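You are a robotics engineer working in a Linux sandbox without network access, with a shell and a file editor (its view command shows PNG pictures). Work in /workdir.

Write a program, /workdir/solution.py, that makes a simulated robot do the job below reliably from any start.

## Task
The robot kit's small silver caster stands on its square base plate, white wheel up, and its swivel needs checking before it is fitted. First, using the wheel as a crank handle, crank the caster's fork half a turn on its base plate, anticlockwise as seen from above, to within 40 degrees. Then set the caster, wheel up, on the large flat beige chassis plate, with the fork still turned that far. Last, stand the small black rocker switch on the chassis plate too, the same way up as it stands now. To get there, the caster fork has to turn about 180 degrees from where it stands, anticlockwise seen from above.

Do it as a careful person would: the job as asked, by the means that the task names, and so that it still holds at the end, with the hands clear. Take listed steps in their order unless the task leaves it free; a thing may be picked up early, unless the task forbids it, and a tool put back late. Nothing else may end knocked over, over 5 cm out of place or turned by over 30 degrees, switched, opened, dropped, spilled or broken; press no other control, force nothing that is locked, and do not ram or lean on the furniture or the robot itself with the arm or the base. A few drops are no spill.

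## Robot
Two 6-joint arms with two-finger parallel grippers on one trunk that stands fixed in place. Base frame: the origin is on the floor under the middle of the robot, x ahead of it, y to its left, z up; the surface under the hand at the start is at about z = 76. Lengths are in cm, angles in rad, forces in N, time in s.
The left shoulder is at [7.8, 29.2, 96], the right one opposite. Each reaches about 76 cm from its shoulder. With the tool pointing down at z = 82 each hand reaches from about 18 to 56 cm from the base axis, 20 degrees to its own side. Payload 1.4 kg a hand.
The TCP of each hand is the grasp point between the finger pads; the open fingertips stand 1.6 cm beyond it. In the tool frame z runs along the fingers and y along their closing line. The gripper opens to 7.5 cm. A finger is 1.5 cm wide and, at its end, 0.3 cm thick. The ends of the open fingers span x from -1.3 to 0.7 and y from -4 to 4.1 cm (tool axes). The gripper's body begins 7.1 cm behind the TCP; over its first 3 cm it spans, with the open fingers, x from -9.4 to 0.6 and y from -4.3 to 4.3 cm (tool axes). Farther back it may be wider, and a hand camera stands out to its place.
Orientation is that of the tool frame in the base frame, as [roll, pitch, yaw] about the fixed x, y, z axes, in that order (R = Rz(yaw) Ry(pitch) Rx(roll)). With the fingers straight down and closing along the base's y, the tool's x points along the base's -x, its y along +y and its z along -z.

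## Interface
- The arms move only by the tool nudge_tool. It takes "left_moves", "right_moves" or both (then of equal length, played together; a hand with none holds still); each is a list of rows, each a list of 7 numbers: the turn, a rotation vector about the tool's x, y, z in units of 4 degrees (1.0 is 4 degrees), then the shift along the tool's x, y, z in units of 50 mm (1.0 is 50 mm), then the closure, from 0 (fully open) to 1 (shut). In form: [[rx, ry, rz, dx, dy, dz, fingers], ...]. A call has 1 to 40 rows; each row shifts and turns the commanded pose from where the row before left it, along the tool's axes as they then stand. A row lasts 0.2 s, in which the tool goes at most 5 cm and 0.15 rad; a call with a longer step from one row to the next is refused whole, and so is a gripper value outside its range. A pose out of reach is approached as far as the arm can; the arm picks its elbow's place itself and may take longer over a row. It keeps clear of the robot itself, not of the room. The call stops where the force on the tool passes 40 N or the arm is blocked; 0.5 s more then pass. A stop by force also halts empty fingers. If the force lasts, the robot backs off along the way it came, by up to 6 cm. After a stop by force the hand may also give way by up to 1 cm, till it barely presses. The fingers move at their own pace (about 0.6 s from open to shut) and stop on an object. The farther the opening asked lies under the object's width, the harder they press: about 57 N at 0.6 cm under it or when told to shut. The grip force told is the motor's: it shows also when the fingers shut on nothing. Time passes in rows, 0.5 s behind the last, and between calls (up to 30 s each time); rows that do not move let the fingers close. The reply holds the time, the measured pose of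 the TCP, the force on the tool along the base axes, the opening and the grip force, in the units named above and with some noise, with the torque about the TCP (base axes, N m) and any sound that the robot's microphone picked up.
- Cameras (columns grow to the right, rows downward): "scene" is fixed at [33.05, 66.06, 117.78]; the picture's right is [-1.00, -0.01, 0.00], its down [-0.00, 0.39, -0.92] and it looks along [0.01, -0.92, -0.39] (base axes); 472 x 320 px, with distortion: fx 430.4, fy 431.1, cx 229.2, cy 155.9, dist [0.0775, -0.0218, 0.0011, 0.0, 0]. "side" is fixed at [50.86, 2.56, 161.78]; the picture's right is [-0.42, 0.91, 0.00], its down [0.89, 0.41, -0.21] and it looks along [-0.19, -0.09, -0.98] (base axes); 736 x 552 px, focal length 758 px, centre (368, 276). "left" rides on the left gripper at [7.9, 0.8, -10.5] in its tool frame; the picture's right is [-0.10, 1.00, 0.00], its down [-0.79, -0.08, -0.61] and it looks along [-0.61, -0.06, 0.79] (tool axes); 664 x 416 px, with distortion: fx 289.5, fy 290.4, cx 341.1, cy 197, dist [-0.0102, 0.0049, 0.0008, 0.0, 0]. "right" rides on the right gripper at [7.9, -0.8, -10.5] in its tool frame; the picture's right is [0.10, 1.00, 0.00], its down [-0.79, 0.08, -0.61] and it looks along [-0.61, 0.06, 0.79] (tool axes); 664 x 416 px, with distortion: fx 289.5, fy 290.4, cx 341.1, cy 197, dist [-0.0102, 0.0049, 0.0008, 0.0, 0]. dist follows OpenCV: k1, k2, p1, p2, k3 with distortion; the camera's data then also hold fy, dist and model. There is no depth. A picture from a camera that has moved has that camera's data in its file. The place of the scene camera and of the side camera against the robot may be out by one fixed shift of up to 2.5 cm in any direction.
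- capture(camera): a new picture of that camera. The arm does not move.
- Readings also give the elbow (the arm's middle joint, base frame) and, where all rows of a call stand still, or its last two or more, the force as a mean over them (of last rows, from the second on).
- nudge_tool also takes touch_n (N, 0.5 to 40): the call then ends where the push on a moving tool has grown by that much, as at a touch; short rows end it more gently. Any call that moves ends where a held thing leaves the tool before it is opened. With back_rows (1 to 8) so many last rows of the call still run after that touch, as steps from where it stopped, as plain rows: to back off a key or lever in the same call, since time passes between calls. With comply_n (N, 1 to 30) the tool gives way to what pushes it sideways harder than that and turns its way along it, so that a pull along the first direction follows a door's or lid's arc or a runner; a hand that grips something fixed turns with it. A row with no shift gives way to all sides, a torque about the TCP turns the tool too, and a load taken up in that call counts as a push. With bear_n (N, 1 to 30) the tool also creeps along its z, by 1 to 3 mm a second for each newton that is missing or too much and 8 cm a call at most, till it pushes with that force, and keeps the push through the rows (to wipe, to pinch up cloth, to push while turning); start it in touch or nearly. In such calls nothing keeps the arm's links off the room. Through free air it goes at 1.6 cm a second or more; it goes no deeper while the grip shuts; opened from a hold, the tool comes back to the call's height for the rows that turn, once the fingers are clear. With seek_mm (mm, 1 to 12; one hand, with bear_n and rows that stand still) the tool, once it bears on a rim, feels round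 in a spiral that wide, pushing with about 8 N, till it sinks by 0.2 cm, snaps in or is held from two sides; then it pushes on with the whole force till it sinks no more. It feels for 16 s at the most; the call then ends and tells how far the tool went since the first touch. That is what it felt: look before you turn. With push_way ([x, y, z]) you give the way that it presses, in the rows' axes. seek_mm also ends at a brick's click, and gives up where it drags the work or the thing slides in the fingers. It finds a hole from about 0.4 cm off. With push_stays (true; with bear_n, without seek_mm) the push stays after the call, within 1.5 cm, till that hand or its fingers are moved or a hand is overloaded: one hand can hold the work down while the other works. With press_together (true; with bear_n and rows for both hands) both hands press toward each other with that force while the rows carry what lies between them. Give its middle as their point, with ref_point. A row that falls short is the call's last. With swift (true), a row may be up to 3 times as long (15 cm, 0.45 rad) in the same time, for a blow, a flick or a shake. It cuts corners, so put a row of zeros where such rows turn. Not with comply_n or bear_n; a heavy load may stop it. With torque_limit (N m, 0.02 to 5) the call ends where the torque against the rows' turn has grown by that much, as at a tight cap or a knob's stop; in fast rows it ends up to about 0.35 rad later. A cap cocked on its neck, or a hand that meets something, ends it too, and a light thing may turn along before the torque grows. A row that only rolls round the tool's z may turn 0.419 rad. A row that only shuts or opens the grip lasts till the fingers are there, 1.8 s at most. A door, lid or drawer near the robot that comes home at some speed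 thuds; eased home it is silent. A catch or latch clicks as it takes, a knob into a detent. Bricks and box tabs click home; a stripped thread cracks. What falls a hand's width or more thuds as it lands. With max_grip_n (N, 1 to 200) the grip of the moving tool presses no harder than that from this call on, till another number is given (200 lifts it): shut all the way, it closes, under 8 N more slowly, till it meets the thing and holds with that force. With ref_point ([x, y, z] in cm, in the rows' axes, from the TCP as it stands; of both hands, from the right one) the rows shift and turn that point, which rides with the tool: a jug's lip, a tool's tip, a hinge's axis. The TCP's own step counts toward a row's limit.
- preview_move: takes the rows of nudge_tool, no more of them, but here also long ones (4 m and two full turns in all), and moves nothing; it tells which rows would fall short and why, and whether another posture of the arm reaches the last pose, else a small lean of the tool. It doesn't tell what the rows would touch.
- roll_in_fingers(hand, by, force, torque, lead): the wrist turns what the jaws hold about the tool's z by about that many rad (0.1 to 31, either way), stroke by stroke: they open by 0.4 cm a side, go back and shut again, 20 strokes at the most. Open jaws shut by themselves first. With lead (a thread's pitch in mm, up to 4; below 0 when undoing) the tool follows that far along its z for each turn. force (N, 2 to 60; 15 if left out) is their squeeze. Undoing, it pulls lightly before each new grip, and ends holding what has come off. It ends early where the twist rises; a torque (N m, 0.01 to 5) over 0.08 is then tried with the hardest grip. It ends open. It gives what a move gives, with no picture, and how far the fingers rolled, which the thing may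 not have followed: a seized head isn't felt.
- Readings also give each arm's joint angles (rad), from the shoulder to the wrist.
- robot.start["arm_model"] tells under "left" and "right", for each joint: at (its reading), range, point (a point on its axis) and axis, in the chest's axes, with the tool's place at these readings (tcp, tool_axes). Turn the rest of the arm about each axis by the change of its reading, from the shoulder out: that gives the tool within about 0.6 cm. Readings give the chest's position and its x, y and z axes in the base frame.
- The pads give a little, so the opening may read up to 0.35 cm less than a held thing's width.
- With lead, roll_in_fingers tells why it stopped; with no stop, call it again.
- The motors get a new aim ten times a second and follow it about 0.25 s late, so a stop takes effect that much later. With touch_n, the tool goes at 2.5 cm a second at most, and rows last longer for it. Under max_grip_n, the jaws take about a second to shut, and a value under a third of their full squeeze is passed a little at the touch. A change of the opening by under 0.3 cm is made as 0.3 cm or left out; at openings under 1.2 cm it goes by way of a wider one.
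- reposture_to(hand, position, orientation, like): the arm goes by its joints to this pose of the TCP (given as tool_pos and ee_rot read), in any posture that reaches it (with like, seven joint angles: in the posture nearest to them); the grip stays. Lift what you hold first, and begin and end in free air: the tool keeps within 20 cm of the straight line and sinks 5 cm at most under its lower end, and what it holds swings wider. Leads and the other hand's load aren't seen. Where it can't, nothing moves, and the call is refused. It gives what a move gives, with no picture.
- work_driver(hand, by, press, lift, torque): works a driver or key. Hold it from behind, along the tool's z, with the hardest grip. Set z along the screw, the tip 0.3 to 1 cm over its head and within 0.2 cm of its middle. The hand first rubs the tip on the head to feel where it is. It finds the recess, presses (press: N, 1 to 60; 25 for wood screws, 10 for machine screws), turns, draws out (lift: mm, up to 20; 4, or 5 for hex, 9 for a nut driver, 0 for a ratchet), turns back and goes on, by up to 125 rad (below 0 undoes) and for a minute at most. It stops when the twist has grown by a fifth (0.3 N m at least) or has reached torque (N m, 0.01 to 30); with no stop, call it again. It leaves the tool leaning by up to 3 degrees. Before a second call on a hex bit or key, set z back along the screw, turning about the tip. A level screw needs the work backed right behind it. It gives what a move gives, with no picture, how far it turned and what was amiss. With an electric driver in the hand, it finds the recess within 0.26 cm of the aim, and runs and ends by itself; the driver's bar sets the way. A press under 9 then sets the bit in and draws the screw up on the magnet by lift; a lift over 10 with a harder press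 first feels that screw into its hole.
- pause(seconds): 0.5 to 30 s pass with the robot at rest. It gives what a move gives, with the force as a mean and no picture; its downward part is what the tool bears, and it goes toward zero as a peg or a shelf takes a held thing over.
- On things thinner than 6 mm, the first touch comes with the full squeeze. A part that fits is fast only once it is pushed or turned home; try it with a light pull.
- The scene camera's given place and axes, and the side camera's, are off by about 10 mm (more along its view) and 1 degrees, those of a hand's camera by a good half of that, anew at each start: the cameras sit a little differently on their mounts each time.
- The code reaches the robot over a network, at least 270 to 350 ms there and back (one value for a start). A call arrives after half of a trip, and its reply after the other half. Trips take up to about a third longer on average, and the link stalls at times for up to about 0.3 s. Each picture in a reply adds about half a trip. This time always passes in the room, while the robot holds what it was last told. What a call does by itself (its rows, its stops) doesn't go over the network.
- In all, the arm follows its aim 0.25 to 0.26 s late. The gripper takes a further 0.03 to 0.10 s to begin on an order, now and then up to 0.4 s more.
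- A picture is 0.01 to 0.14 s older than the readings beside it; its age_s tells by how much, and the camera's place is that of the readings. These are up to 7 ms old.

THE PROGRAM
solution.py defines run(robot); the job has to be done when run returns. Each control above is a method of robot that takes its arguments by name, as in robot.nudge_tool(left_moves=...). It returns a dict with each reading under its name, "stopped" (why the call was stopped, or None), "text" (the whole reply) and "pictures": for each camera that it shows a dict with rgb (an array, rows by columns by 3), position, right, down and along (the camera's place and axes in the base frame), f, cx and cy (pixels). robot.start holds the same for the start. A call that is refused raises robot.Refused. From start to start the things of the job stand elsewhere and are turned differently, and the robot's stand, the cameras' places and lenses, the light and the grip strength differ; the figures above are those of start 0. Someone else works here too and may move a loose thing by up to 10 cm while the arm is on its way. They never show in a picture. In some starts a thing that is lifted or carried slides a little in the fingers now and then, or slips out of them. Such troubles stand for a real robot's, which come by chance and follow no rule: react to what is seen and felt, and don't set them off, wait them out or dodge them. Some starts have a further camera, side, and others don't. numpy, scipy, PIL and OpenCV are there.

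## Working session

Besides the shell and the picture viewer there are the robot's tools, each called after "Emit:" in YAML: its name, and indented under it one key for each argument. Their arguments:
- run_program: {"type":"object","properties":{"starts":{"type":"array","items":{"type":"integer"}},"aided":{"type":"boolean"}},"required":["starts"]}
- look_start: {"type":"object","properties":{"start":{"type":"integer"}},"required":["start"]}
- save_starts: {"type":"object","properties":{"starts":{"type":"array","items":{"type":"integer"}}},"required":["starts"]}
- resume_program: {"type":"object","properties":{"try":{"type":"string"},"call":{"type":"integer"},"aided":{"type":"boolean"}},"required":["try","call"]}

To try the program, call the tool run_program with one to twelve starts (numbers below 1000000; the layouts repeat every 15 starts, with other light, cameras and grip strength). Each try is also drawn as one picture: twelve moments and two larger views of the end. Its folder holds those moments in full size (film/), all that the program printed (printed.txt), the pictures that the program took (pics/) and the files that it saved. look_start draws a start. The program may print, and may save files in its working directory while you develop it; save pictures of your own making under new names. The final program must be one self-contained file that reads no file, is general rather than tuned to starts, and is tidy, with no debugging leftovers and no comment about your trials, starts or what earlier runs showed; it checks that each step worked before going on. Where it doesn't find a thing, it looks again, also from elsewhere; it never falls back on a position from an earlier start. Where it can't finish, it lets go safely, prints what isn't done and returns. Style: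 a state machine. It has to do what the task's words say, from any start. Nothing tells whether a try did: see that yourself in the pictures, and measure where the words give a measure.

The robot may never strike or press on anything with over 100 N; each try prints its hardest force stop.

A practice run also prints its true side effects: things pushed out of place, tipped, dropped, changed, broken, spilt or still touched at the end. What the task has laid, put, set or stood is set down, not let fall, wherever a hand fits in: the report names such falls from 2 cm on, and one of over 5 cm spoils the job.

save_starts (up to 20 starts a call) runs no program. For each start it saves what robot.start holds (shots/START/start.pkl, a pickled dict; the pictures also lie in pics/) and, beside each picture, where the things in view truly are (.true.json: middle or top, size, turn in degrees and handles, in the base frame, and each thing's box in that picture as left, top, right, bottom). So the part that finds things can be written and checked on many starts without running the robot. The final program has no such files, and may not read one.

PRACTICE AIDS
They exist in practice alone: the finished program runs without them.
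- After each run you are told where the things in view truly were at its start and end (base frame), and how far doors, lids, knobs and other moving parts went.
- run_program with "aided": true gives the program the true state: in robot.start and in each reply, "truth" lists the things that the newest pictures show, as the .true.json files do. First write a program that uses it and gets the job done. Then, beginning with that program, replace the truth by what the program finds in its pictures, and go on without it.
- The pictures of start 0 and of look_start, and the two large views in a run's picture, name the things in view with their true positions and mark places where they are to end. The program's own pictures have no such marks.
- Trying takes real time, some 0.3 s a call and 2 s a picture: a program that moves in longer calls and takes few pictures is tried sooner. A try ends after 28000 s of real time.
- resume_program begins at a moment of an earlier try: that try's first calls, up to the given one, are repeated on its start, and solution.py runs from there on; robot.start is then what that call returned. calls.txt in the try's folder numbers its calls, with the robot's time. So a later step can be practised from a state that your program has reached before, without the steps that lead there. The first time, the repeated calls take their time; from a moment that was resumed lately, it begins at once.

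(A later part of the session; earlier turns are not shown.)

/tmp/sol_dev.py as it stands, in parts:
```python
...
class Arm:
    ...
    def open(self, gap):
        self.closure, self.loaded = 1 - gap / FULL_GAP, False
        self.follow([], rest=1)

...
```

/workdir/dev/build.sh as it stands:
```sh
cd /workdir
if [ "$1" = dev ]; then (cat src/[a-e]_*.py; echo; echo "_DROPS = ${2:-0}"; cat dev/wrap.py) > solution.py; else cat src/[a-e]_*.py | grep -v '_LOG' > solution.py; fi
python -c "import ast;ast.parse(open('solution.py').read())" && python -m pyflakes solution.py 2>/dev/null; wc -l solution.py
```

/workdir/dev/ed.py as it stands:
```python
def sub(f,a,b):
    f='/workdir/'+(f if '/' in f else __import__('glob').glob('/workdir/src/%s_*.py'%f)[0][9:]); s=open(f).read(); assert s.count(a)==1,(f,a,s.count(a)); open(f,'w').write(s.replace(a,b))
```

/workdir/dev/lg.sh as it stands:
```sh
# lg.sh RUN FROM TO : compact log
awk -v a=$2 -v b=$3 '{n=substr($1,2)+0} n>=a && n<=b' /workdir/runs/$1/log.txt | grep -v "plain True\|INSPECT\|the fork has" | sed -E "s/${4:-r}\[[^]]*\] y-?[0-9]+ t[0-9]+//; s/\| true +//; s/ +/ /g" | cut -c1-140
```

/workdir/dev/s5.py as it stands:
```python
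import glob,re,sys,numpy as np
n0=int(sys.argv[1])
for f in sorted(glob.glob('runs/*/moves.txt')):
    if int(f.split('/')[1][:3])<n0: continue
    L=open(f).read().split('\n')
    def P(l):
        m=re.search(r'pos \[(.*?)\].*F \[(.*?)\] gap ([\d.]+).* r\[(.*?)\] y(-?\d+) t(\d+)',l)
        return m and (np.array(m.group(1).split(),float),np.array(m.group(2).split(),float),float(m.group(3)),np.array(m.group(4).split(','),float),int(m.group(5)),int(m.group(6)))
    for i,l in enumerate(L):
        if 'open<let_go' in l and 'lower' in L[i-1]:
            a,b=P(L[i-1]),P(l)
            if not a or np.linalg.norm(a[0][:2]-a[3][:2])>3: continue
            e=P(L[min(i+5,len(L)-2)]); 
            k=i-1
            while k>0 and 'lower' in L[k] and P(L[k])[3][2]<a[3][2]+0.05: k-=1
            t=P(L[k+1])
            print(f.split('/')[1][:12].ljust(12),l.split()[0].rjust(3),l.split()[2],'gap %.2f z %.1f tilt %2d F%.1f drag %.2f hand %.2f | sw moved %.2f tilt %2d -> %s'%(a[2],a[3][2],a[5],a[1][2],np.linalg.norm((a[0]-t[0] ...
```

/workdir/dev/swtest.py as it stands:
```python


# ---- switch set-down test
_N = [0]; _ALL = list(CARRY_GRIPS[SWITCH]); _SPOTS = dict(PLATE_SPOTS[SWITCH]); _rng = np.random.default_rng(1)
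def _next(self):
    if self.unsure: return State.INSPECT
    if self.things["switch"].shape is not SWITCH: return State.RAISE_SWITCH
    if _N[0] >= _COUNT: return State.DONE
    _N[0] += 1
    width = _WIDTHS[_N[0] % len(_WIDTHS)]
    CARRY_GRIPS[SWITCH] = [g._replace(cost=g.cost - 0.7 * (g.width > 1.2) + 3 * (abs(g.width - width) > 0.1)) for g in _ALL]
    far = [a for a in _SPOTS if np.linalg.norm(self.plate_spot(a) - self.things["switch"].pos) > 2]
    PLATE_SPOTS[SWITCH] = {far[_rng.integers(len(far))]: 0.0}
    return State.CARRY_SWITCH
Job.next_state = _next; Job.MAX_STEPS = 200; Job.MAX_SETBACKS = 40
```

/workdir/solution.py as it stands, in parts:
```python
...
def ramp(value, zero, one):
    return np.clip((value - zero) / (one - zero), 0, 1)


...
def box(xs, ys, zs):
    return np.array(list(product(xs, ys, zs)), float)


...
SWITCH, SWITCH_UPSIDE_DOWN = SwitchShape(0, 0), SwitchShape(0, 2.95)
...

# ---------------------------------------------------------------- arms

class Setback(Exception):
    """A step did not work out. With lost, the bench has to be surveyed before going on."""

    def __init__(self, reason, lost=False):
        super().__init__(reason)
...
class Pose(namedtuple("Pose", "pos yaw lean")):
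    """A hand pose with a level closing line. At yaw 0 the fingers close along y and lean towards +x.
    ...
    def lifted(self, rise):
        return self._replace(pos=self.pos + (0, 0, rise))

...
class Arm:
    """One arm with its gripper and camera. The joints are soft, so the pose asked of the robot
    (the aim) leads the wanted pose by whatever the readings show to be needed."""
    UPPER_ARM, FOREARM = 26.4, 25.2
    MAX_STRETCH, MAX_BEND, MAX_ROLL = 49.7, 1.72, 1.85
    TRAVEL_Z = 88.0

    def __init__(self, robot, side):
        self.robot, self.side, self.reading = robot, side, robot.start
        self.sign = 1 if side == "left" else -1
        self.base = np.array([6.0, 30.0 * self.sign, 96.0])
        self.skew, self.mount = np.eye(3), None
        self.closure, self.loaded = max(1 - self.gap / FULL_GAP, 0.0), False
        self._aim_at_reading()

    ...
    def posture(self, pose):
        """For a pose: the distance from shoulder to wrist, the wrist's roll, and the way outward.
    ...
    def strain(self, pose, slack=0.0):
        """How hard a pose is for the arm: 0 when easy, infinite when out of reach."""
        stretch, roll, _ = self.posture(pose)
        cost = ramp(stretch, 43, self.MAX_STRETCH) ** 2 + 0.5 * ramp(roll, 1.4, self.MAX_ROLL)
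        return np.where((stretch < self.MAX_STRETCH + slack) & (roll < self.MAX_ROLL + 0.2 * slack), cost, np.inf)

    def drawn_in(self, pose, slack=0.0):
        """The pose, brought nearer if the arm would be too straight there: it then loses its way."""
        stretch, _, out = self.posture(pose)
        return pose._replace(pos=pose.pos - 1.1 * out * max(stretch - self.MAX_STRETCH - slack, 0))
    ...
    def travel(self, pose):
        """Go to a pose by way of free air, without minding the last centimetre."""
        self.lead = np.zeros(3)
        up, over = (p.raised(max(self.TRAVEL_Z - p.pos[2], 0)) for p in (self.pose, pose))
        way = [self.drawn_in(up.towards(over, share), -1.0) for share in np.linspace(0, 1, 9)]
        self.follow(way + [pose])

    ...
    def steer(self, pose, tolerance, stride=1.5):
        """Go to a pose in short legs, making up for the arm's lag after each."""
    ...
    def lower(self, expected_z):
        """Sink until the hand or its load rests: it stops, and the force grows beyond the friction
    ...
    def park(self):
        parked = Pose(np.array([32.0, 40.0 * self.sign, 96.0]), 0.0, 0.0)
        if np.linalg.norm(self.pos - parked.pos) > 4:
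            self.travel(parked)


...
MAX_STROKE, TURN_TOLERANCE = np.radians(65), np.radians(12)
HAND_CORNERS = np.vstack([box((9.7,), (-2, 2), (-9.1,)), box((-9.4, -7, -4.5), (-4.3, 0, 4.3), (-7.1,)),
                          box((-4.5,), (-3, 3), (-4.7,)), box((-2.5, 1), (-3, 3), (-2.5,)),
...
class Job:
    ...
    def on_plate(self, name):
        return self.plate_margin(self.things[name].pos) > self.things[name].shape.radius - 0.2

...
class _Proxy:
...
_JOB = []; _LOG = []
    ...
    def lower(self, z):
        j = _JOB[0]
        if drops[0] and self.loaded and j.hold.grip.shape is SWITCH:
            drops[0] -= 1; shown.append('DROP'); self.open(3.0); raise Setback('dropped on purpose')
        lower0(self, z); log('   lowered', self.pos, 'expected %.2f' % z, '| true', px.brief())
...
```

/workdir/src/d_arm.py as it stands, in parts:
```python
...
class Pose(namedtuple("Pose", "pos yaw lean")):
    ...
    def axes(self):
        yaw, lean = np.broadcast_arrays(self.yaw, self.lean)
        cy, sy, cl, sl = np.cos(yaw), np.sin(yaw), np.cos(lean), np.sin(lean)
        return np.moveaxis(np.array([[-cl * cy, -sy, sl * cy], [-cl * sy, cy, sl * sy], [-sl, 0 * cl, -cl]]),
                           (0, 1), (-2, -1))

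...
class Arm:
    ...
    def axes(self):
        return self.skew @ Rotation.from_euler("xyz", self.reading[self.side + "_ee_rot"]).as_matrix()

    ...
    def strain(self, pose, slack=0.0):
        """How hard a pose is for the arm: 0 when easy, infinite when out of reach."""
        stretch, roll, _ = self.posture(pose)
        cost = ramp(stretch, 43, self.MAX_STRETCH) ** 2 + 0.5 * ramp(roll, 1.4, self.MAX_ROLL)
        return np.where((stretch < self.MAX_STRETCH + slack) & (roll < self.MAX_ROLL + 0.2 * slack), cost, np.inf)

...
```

```bash
cd /workdir && sed -i 's/-> (\\d+)/-> (\\d+)/' dev/s5.py; python - <<'E'
import re,numpy as np
R=[]
for l in open('/tmp/s5.txt'):
    m=re.search(r'gap ([\d.]+) z ([\d.]+) tilt +(\d+) F(-?[\d.]+) drag ([\d.]+) hand ([\d.]+) \| sw moved ([\d.]+) tilt +(\d+) -> (\d+)',l)
    if not m: continue
    v=list(map(float,m.groups()))
    if v[2]<45: R.append(v)
    if v[2]<45 and (v[8]>10 or v[2]>9): print(l.rstrip())
R=np.array(R)
for name,k in (('along',R[:,0]<1.2),('across',R[:,0]>1.2)):
    print(name,k.sum(),'toppled',(R[k,8]>10).sum(),'tilt pct',np.percentile(R[k,2],[50,90,100]),'moved>0.35',(R[k,6]>0.35).sum())
E
n=$(grep -m1 "no hand" runs/023_start119/log.txt | sed -E 's/\[([0-9]+)\].*/\1/'); sh dev/lg.sh 023_start119 $((n-55)) $n c | cut -c1-150; grep -B1 "end of its reach" runs/023_start111/log.txt | grep -v "^--" | sed -E 's/c\[[^]]*\] y-?[0-9]+ t[0-9]+//' | cut -c1-140 | head -12
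```

```text
023_start111 187 r gap 0.96 z 77.0 tilt  7 F2.6 drag 0.06 hand 0.01 | sw moved 0.22 tilt 82 -> 82
023_start111 449 r gap 0.99 z 77.0 tilt  3 F1.2 drag 0.06 hand 0.34 | sw moved 0.54 tilt 82 -> 82
023_start111 901 r gap 0.99 z 77.0 tilt  7 F3.1 drag 0.04 hand 0.10 | sw moved 0.28 tilt 82 -> 82
023_start111 1096 r gap 0.99 z 77.0 tilt  5 F3.8 drag 0.02 hand 0.41 | sw moved 0.50 tilt 82 -> 82
023_start111 1367 r gap 0.99 z 77.0 tilt  0 F4.4 drag 0.09 hand 0.13 | sw moved 0.58 tilt 82 -> 82
023_start112 563 r gap 0.99 z 77.0 tilt  3 F2.9 drag 0.05 hand 0.17 | sw moved 0.41 tilt 82 -> 82
023_start119 241 r gap 1.46 z 77.2 tilt  9 F3.6 drag 0.12 hand 0.13 | sw moved 1.00 tilt 25 -> 81
023_start123 601 r gap 0.97 z 77.0 tilt  5 F4.0 drag 0.01 hand 0.20 | sw moved 0.30 tilt 82 -> 82
023_start123 903 r gap 0.99 z 77.0 tilt  2 F4.3 drag 0.02 hand 0.03 | sw moved 0.10 tilt 82 -> 82
along 43 toppled 8 tilt pct [1. 5. 7.] moved>0.35 10
across 68 toppled 1 tilt pct [1. 3. 9.] moved>0.35 9
[200] look 25 r z82.8 switch [ 55.16 -15.57 75.78] [3.] sc 1.25 mg 0.23 r[55.0, -15.6, 77.0] y-175 t0 f-0
[200] plate 25 (array([ 53., -14.]), 335) [0.52 0.65] ([53.2, -14.1], -23.0)
[200] CARRY_SWITCH
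[200] grasp right switch turn 90 askew 0 lean 20 width 1.5
[204] look 26 r z82.9 switch [ 54.66 -15.42 75.76] [2.] sc 1.14 mg 0.47 r[55.0, -15.6, 77.0] y-175 t0 f-0
[209] look 27 r z80.1 switch [ 54.68 -15.36 75.6 ] [3.] sc 1.05 mg 0.41 r[55.0, -15.6, 77.0] y-175 t0 f-0
[215] gripped [ 54.49 -15.57 77.79] 1.46 r[54.8, -15.6, 77.1] y-177 t9 f-0
[228] plate 28 (array([ 53.25, -14.25]), 335) [0.34 0.52] ([53.6, -14.1], -23.0)
[240] lowered [ 58.17 -16.49 77.66] expected 78.73 r[57.8, -16.5, 77.2] y109 t9 f-0
[247] look 29 r z82.5 switchE [ 57.26 -15.08 75.74] [-243.] sc 0.91 mg 0.09 r[57.2, -15.3, 77.0] y118 t81 f-0
[247] plain False swivel 0
[249] look 30 r z85.2 switchE [ 56.65 -14.87 75.78] [-245.] sc 0.94 mg 0.19 r[57.2, -15.3, 77.0] y118 t81 f-0
[249] plate 30 (array([ 52.5 , -13.25]), 337) [0.68 0.92] ([53.2, -13.4], -20.0)
[249] RAISE_SWITCH
[249] setback: no hand can take the thing further
[249] SURVEY
[321]    lowered [35.25 -4.63 78.42] expected 78.63 | true   r[35.3, -5.3, 76.7] y-72 t6 f-0
[327]   setback: the left arm is at the end of its reach
[330]   while getting clear: the left arm is at the end of its reach
[333]   while getting clear: the left arm is at the end of its reach
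[336]   while getting clear: the left arm is at the end of its reach
[339]   while getting clear: the left arm is at the end of its reach
[342]   while getting clear: the left arm is at the end of its reach
[342] INSPECT
[344]   setback: the left arm is at the end of its reach
[347]   while getting clear: the left arm is at the end of its reach
[347] INSPECT
[349]   setback: the left arm is at the end of its reach
```

```bash
cd /workdir && sh dev/lg.sh 023_start111 262 300 c | grep grasp; awk '$1>=320 && $1<=336' runs/023_start111/moves.txt | sed -E "s/ c\[[^]]*\] y-?[0-9]+ t[0-9]+//; s/F \[[^]]*\]//; s/ +/ /g" | cut -c1-190; grep -c "end of its reach" runs/0[12]*/log.txt | grep -v ":0"; grep "end of its reach" runs/023_start111/log.txt | cut -c1-7 | tr '\n' ' '
```

```text
[277] grasp left switchS turn 0 askew 0 lean -37 width 1.5
320 564 l lower<lower pos [35.23 -4.63 78.41] err [ 0.17 -0.32 1.78] lead [-0.06 -0.07 0.67] rot [-0.9 -0.7 0.1] gap 1.47 r[35.3, -5.3, 76.7] y-72 t6 f-0 
321 565 l stay<lower pos [35.25 -4.63 78.42] err [0.02 0. 0.01] lead [-0.23 0.26 -0.68] rot [-0.9 -0.7 0.2] gap 1.47 r[35.3, -5.3, 76.7] y-72 t6 f-0 
322 566 l open<let_go pos [35.27 -4.53 78.24] err [ 0.04 0.1 -0.17] lead [-0.23 0.26 -0.68] rot [-0.7 -0.6 0.2] gap 4.06 r[35.3, -5.3, 76.7] y-71 t0 f-0 
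323 567 l steer<let_go pos [34.47 -4.41 78.33] err [-0.01 0.47 -0.88] lead [-0.26 0.19 -0.56] rot [ 0.2 -0.1 0.2] gap 4.06 r[35.3, -5.3, 76.7] y-71 t0 f-0 
324 569 l steer<let_go pos [33.63 -4.78 79.17] err [-0.1 0.34 -0.84] lead [-0.26 -0.14 0.05] rot [1.1 0.4 0.1] gap 4.06 r[35.3, -5.3, 76.7] y-71 t0 f-0 
325 570 l steer<let_go pos [32.91 -5.34 80.53] err [-0.06 0.03 -0.28] lead [-0.19 -0.38 0.64] rot [1. 0.6 0.1] gap 4.06 r[35.3, -5.3, 76.7] y-71 t0 f-0 
326 571 l steer<let_go pos [32.57 -5.43 81.47] err [ 0.72 0.31 -0.54] lead [-0.14 -0.4 0.84] rot [ 1.2 -0.3 0.4] gap 4.06 r[35.3, -5.3, 76.7] y-71 t0 f-0 
327 reposture {'hand': 'left', 'position': [32.57, -5.43, 81.47], 'orientation': [3.0613743627375736, 0.795315111495511, -2.871273200396151]}
328 573 l stay<get_clear pos [32.62 -5.46 81.1 ] err [-0.04 -0.04 -0.04] lead [0. 0. 0.] rot [-0. -0.1 -0.1] gap 4.06 r[35.3, -5.3, 76.7] y-71 t0 f-0 
329 575 l get_clear<run pos [32.59 -5.26 81.36] err [ 2.72 1.11 -2.68] lead [0. 0. 0.] rot [ 0.1 -0.6 0.3] gap 4.06 r[35.3, -5.3, 76.7] y-71 t0 f-0 
330 reposture {'hand': 'left', 'position': [32.59, -5.26, 81.36], 'orientation': [3.0605636018531404, 0.8059038663658464, -2.8627487937640512]}
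331 577 l stay<get_clear pos [32.68 -5.28 81.29] err [0. 0. 0.01] lead [0. 0. 0.] rot [-0.1 -0. -0. ] gap 4.06 r[35.3, -5.3, 76.7] y-71 t0 f-0 
332 578 l get_clear<run pos [32.56 -5.04 81.45] err [ 2.52 1.17 -2.54] lead [0. 0. 0.] rot [ 0.1 -0.3 0.6] gap 4.06 r[35.3, -5.3, 76.7] y-71 t0 f-0 
333 reposture {'hand': 'left', 'position': [32.56, -5.04, 81.45], 'orientation': [3.060152552500294, 0.811965928695062, -2.850611400509976]}
334 580 l stay<get_clear pos [32.62 -5.03 81.41] err [0. 0. 0.01] lead [0. 0. 0.] rot [-0. -0. -0.] gap 4.06 r[35.3, -5.3, 76.7] y-71 t0 f-0 
335 581 l get_clear<run pos [32.51 -4.81 81.54] err [ 2.44 1.15 -2.45] lead [0. 0. 0.] rot [ 0.2 -0.3 0.7] gap 4.06 r[35.3, -5.3, 76.7] y-71 t0 f-0 
336 reposture {'hand': 'left', 'position': [32.51, -4.81, 81.54], 'orientation': [3.059673309482509, 0.8190691192525978, -2.836785591469205]}
runs/013_start57/log.txt:1
runs/014_start64/log.txt:1
runs/023_start111/log.txt:18
runs/023_start119/log.txt:1
[327]   [330]   [333]   [336]   [339]   [342]   [344]   [347]   [349]   [351]   [353]   [355]   [357]   [359]   [361]   [363]   [365]   [367]   
```

```bash
cd /workdir && cat src/[a-e]_*.py | grep -v _LOG > solution.py && cat >> solution.py <<'E'


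import re
def run(robot):
    arms = [Arm(robot, s) for s in ("left", "right")]
    arms[1].park(); a = arms[0]
    a.travel(Pose(np.array([40., 10, 90]), 0., 0.3))
    out = open('probe.txt', 'w')
    for y, z, lean, yaw in product((-14, -6, 2, 10, 20, 30), (81, 88), (0.0, 0.45, 0.8), (-1.2, -0.5, 0.35, 1.0)):
        pos, ax, rows, xs = a.aim_pos, a.aim_axes, [], []
        for x in np.arange(42, 17, -1.0):
            p = Pose(np.array([x, y, z], float), yaw, lean)
            t = Rotation.from_matrix(ax.T @ p.axes).as_rotvec()
            rows.append([*np.degrees(t) / 4, *ax.T @ (p.pos - pos) / 5, 0]); pos, ax = p.pos, p.axes
        r = robot.preview_move(left_moves=np.array(rows).tolist())
        print(y, z, lean, yaw, '|', r['text'].replace('\n', ' '), file=out)
E
```

```text
(no output)
```

Emit:
resume_program:
  try: "runs/021_start126"
  call: 1
  aided: true

```text
start 126: the program ran to its end; ended at 61 s after 145 calls; force stops 0; side effects: none; picture: runs/024_start126/film.png
truly, at the start (base frame, cm): caster fork middle [46.6, 11.2, 76.7], turned to -0.0 degrees (shut 0.0, open 360.0); caster middle [46.6, 11.1, 76.1], turned 35.0 degrees; chassis plate middle [47.3, -11.9, 76.1], turned 83.0 degrees; rocker switch middle [47.1, 5.7, 76.7], turned -70.0 degrees; caster wheel middle [46.1, 12.5, 78.0], turned to 0.0 degrees (shut 0.0, open 360.0); rocker middle [47.1, 5.7, 77.5], turned to 11.0 degrees (shut 11.0, open -11.0); sprung contact middle [65.0, 16.2, 78.9], slid to 0.0 (shut 0.0, open 0.3); test key middle [65.6, 10.6, 78.3], slid to -0.0 (shut 0.0, open 0.3); battery clip middle [64.0, 31.2, 76.3], turned -95.0 degrees; cell tester middle [67.5, 13.2, 77.6], turned -90.0 degrees; battery lead middle [63.6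, 34.8, 76.2]; ribbon end middle [67.7, 27.2, 76.3], turned to -0.0 degrees (shut 0.0, open 75.0); ribbon end middle [67.8, 28.7, 76.3], turned to -0.0 degrees (shut 0.0, open 75.0); cross screwdriver middle [70.0, 4.5, 77.5], turned -4.0 degrees; ribbon span middle [70.6, 27.8, 76.4], turned to -0.8 degrees (shut 0.0, open 75.0); barrel plug middle [66.4, 37.5, 76.4], turned -89.0 degrees
truly, at the end (base frame, cm): caster fork middle [46.6, 11.2, 76.7], turned to -0.0 degrees (shut 0.0, open 360.0); caster middle [46.6, 11.1, 76.1], turned 35.0 degrees; chassis plate middle [47.3, -11.9, 76.1], turned 83.0 degrees; rocker switch middle [47.1, 5.7, 76.7], turned -70.0 degrees; caster wheel middle [46.1, 12.5, 78.0], turned to 0.0 degrees (shut 0.0, open 360.0); rocker middle [47.1, 5.7, 77.5], turned to 11.0 degrees (shut 11.0, open -11.0); pliers middle [46.8, -51.8, 76.8], turned -20.0 degrees; test key middle [65.6, 10.6, 78.3], slid to -0.0 (shut 0.0, open 0.3); sprung contact middle [65.0, 16.2, 78.9], slid to 0.0 (shut 0.0, open 0.3); cell tester middle [67.5, 13.2, 77.6], turned -90.0 degrees; cross screwdriver middle [70.0, 4.5, 77.5], turned -4.0 degrees; wire offcut middle [63.8, -8.2, 77.5], turned -104.0 degrees; sponge middle [41.0, -66.0, 77.6]; wire offcut middle [65.0, -8.5, 77.5], turned -92.0 degrees; steel parts dish middle [65.0, -8.5, 78.1], turned -90.0 degrees; wire offcut middle [66.2, -8.8, 77.5], turned -80.0 degrees
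truly, parts that move: caster fork turns from 0 (shut) to 360 (open) degrees: -0 at the start, -0 to -0 on the way, -0 at the end; caster wheel turns from 0 (shut) to 360 (open) degrees: 0 at the start, 0 to 0 on the way, 0 at the end; rocker turns from 11 (shut) to -11 (open) degrees: 11 at the start, 11 to 11 on the way, 11 at the end; sprung contact slides from 0 (shut) to 3 (open) mm: 0 at the start, 0 to 0 on the way, 0 at the end; test key slides from 0 (shut) to 3 (open) mm: -0 at the start, -0 to -0 on the way, -0 at the end; ribbon end turns from 0 (shut) to 75 (open) degrees: -0 at the start, -0 to -0 on the way, -0 at the end; ribbon end turns from 0 (shut) to 75 (open) degrees: -0 at the start, -0 to -0 on the way, -0 at the end; ribbon span turns from 0 (shut) to 75 (open) degrees: -0.8 at the start, -0.8 to -0.8 on the way, -0.8 at the end
```

```bash
cd /workdir && sed -n '21p;35p;44p' runs/024_start126/probe.txt | cut -c1-700
```

```text
-14 88 0.8 -1.2 | every row is in reach
-6 81 0.8 0.35 | left hand would fall short: row 12, 13, 14, 15, 16, 17, 18, 19, 20, 21, 22, 23, 24, 25 (row 12: the arm would meet the robot's body; short by 0.9 cm and 0.0 rad; no clear posture reaches the last pose from here)
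-6 88 0.45 1.0 | left hand would fall short: row 1, 2, 3, 4, 5, 6, 13, 14, 15, 16, 17, 18, 19, 20, 21, 22, 23, 24, 25 (row 1: joint 4 at its end (1 is at the shoulder); short by 2.1 cm and 0.122 rad; no clear posture reaches the last pose from here)
```

```bash
cd /workdir && cat > dev/p1.py <<'E'
import re,numpy as np
exec(open('src/a_head.py').read()); exec(open('src/d_arm.py').read())
class R: start=dict(left_tool_pos=[40,10,90],left_ee_rot=[np.pi,0,np.pi],left_finger_gap=7.5)
a=Arm(R,'left')
for l in open('runs/024_start126/probe.txt'):
    h,t=l.split('|'); y,z,lean,yaw=map(float,h.split())
    m=re.search(r'row ([\d, ]+) \(',t)
    if not m: continue
    rows=list(map(int,m.group(1).split(',')))
    if 25 not in rows: continue
    k=25
    while k-1 in rows: k-=1
    x=43-k
    p=Pose(np.array([x,y,z]),yaw,lean)
    if k==1 or not np.isfinite(a.strain(Pose(np.array([x+1,y,z]),yaw,lean))): continue
    X,Y,Z=p.axes.T
    w=p.pos-4.4*X-16.6*Z
    print(h,'x',x,'hand',w.round(0),'wrist',(w-7.4*Z).round(0),'body' if 'body' in t else t.split(':')[2][:22])
E
python dev/p1.py
```

```text
-14 81 0.0 -0.5  x 19 hand [ 23. -16.  98.] wrist [ 23. -16. 105.]  joint 4 at its end (1
-14 81 0.0 0.35  x 18 hand [ 22. -12.  98.] wrist [ 22. -12. 105.]  joint 4 at its end (1
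-14 81 0.45 -1.2  x 23 hand [ 22. -11.  98.] wrist [ 21.  -8. 105.] body
-14 81 0.45 -0.5  x 21 hand [ 18. -12.  98.] wrist [ 15. -11. 105.] body
-14 81 0.45 0.35  x 21 hand [ 18. -15.  98.] wrist [ 15. -16. 105.]  the arm can't take th
-14 81 0.8 -1.2  x 23 hand [20. -6. 96.] wrist [ 18.  -1. 101.] body
-14 81 0.8 -0.5  x 30 hand [ 22. -10.  96.] wrist [ 18.  -7. 101.] body
-14 81 0.8 0.35  x 31 hand [ 23. -17.  96.] wrist [ 18. -19. 101.] body
-6 81 0.0 -1.2  x 21 hand [ 23. -10.  98.] wrist [ 23. -10. 105.]  the arm can't take th
-6 81 0.0 -0.5  x 19 hand [23. -8. 98.] wrist [ 23.  -8. 105.]  the arm can't take th
-6 81 0.0 0.35  x 18 hand [22. -4. 98.] wrist [ 22.  -4. 105.] body
-6 81 0.45 -1.2  x 23 hand [22. -3. 98.] wrist [ 21.   0. 105.] body
-6 81 0.45 -0.5  x 21 hand [18. -4. 98.] wrist [ 15.  -3. 105.] body
-6 81 0.45 0.35  x 21 hand [18. -7. 98.] wrist [ 15.  -8. 105.] body
-6 81 0.8 -1.2  x 23 hand [20.  2. 96.] wrist [ 18.   7. 101.] body
-6 81 0.8 -0.5  x 30 hand [22. -2. 96.] wrist [ 18.   1. 101.] body
-6 81 0.8 0.35  x 31 hand [23. -9. 96.] wrist [ 18. -11. 101.] body
2 81 0.0 -1.2  x 21 hand [23. -2. 98.] wrist [ 23.  -2. 105.] body
2 81 0.0 -0.5  x 19 hand [23. -0. 98.] wrist [ 23.  -0. 105.] body
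2 81 0.0 0.35  x 18 hand [22.  4. 98.] wrist [ 22.   4. 105.] body
2 81 0.45 -1.2  x 23 hand [22.  5. 98.] wrist [ 21.   8. 105.] body
2 81 0.45 -0.5  x 21 hand [18.  4. 98.] wrist [ 15.   5. 105.] body
2 81 0.45 0.35  x 21 hand [18.  1. 98.] wrist [ 15.  -0. 105.] body
2 81 0.8 -1.2  x 23 hand [20. 10. 96.] wrist [ 18.  15. 101.] body
2 81 0.8 -0.5  x 30 hand [22.  6. 96.] wrist [ 18.   9. 101.] body
2 81 0.8 0.35  x 31 hand [23. -1. 96.] wrist [ 18.  -3. 101.] body
10 81 0.0 -1.2  x 21 hand [23.  6. 98.] wrist [ 23.   6. 105.] body
10 81 0.0 -0.5  x 19 hand [23.  8. 98.] wrist [ 23.   8. 105.] body
10 81 0.0 0.35  x 18 hand [22. 12. 98.] wrist [ 22.  12. 105.] body
10 81 0.0 1.0  x 21 hand [23. 14. 98.] wrist [ 23.  14. 105.] body
10 81 0.45 -1.2  x 23 hand [22. 13. 98.] wrist [ 21.  16. 105.] body
10 81 0.45 -0.5  x 21 hand [18. 12. 98.] wrist [ 15.  13. 105.] body
10 81 0.45 0.35  x 20 hand [17.  9. 98.] wrist [ 14.   8. 105.] body
10 81 0.8 -1.2  x 23 hand [20. 18. 96.] wrist [ 18.  23. 101.] body
10 81 0.8 -0.5  x 30 hand [22. 14. 96.] wrist [ 18.  17. 101.] body
10 81 0.8 0.35  x 31 hand [23.  7. 96.] wrist [ 18.   5. 101.] body
20 81 0.0 -1.2  x 21 hand [23. 16. 98.] wrist [ 23.  16. 105.] body
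20 81 0.0 -0.5  x 19 hand [23. 18. 98.] wrist [ 23.  18. 105.] body
20 81 0.0 0.35  x 18 hand [22. 22. 98.] wrist [ 22.  22. 105.] body
20 81 0.0 1.0  x 21 hand [23. 24. 98.] wrist [ 23.  24. 105.] body
20 81 0.45 -1.2  x 23 hand [22. 23. 98.] wrist [ 21.  26. 105.] body
20 81 0.45 -0.5  x 22 hand [19. 22. 98.] wrist [ 16.  23. 105.] body
20 81 0.45 0.35  x 20 hand [17. 19. 98.] wrist [ 14.  18. 105.] body
20 81 0.45 1.0  x 22 hand [20. 17. 98.] wrist [ 19.  15. 105.] body
20 81 0.8 -1.2  x 23 hand [20. 28. 96.] wrist [ 18.  33. 101.] body
20 81 0.8 -0.5  x 30 hand [22. 24. 96.] wrist [ 18.  27. 101.] body
20 81 0.8 0.35  x 31 hand [23. 17. 96.] wrist [ 18.  15. 101.] body
20 88 0.0 -0.5  x 18 hand [ 22.  18. 105.] wrist [ 22.  18. 112.] body
20 88 0.45 -0.5  x 24 hand [ 21.  22. 105.] wrist [ 18.  23. 112.] body
20 88 0.8 -0.5  x 23 hand [ 15.  24. 103.] wrist [ 11.  27. 108.] body
30 81 0.0 -1.2  x 21 hand [23. 26. 98.] wrist [ 23.  26. 105.] body
30 81 0.0 -0.5  x 19 hand [23. 28. 98.] wrist [ 23.  28. 105.] body
30 81 0.0 0.35  x 21 hand [25. 32. 98.] wrist [ 25.  32. 105.] body
30 81 0.0 1.0  x 21 hand [23. 34. 98.] wrist [ 23.  34. 105.] body
30 81 0.45 -1.2  x 22 hand [21. 33. 98.] wrist [ 20.  36. 105.] body
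30 81 0.45 -0.5  x 22 hand [19. 32. 98.] wrist [ 16.  33. 105.] body
30 81 0.45 0.35  x 24 hand [21. 29. 98.] wrist [ 18.  28. 105.] body
30 81 0.45 1.0  x 22 hand [20. 27. 98.] wrist [ 19.  25. 105.] body
30 81 0.8 -1.2  x 23 hand [20. 38. 96.] wrist [ 18.  43. 101.] body
30 81 0.8 -0.5  x 30 hand [22. 34. 96.] wrist [ 18.  37. 101.] body
30 81 0.8 0.35  x 31 hand [23. 27. 96.] wrist [ 18.  25. 101.] body
30 81 0.8 1.0  x 26 hand [21. 23. 96.] wrist [ 18.  18. 101.] body
30 88 0.0 -1.2  x 18 hand [ 20.  26. 105.] wrist [ 20.  26. 112.] body
30 88 0.0 0.35  x 21 hand [ 25.  32. 105.] wrist [ 25.  32. 112.] body
30 88 0.45 -1.2  x 19 hand [ 18.  33. 105.] wrist [ 17.  36. 112.] body
30 88 0.45 -0.5  x 19 hand [ 16.  32. 105.] wrist [ 13.  33. 112.] body
30 88 0.45 0.35  x 26 hand [ 23.  29. 105.] wrist [ 20.  28. 112.] body
30 88 0.45 1.0  x 19 hand [ 17.  27. 105.] wrist [ 16.  25. 112.] body
30 88 0.8 -0.5  x 21 hand [ 13.  34. 103.] wrist [  9.  37. 108.] body
30 88 0.8 0.35  x 24 hand [ 16.  27. 103.] wrist [ 11.  25. 108.] body
30 88 0.8 1.0  x 19 hand [ 14.  23. 103.] wrist [ 11.  18. 108.] body
```

```bash
cd /workdir && cat > /tmp/e.py <<'E'
exec(open('dev/ed.py').read())
sub('d','''        """How hard a pose is for the arm: 0 when easy, infinite when out of reach."""
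        stretch, roll, _ = self.posture(pose)
        cost = ramp(stretch, 43, self.MAX_STRETCH) ** 2 + 0.5 * ramp(roll, 1.4, self.MAX_ROLL)
        return np.where((stretch < self.MAX_STRETCH + slack) & (roll < self.MAX_ROLL + 0.2 * slack), cost, np.inf)
''','''        """How hard a pose is for the arm: 0 when easy, infinite when out of reach."""
        stretch, roll, _ = self.posture(pose)
        camera = pose.pos + pose.axes @ CAMERA_CORNER
        clear = (camera[..., 0] > self.STAND_X - slack) | (camera[..., 2] > self.STAND_Z)
        possible = clear & (stretch < self.MAX_STRETCH + slack) & (roll < self.MAX_ROLL + 0.2 * slack)
        cost = ramp(stretch, 43, self.MAX_STRETCH) ** 2 + 0.5 * ramp(roll, 1.4, self.MAX_ROLL)
        return np.where(possible, cost, np.inf)
''')
sub('d','''    TRAVEL_Z = 88.0
''','''    STAND_X, STAND_Z = 21.0, 86.0   # the robot's own stand, with a margin
    TRAVEL_Z = 88.0
''')
sub('d','''# ---------------------------------------------------------------- arms

''','''# ---------------------------------------------------------------- arms

CAMERA_CORNER = np.array([9.7, 0, -9.1])   # in the tool frame


''')
sub('e','''HAND_CORNERS = np.vstack([box((9.7,), (-2, 2), (-9.1,)), box(''','''HAND_CORNERS = np.vstack([CAMERA_CORNER + box((0,), (-2, 2), (0,)), box(''')
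E
python /tmp/e.py; cat > dev/touchtest.py <<'E'

_grip0 = Arm.grip
def _grip(self, width):
    j = _JOB[0]; g = j.hold.grip
    if g.shape is SWITCH:
        pose = self.pose; nominal = 1.33 - (1.6 - g.depth) * np.cos(g.lean) - 0.6 * abs(np.sin(g.lean)); t = j.things['switch']
        self.steer(pose.lifted(0.8), 0.3); self.lower(pose.pos[2] - nominal); z = self.pos[2]
        with open('touch.txt', 'a') as f: print(self.side[0], 'lean %.0f yaw %.0f nominal %.2f err %.2f seen %.2f onplate %d' % (np.degrees(g.lean), np.degrees(pose.yaw), nominal, pose.pos[2] - z - nominal, t.pos[2], j.on_plate('switch')), 'tipz %.2f' % (z - 1.6 * np.cos(g.lean) - 0.6 * abs(np.sin(g.lean))), t.pos[:2], file=f)
        self.steer(pose._replace(pos=np.append(pose.pos[:2], z + 0.6)), 0.17, stride=1.0)
    _grip0(self, width)
Arm.grip = _grip
E
sh dev/build.sh dev 0; (echo "_COUNT = 6; _WIDTHS = (1.5, 1.5, 1.05)"; cat dev/swtest.py dev/touchtest.py) >> solution.py
```

```text
1371 solution.py
```

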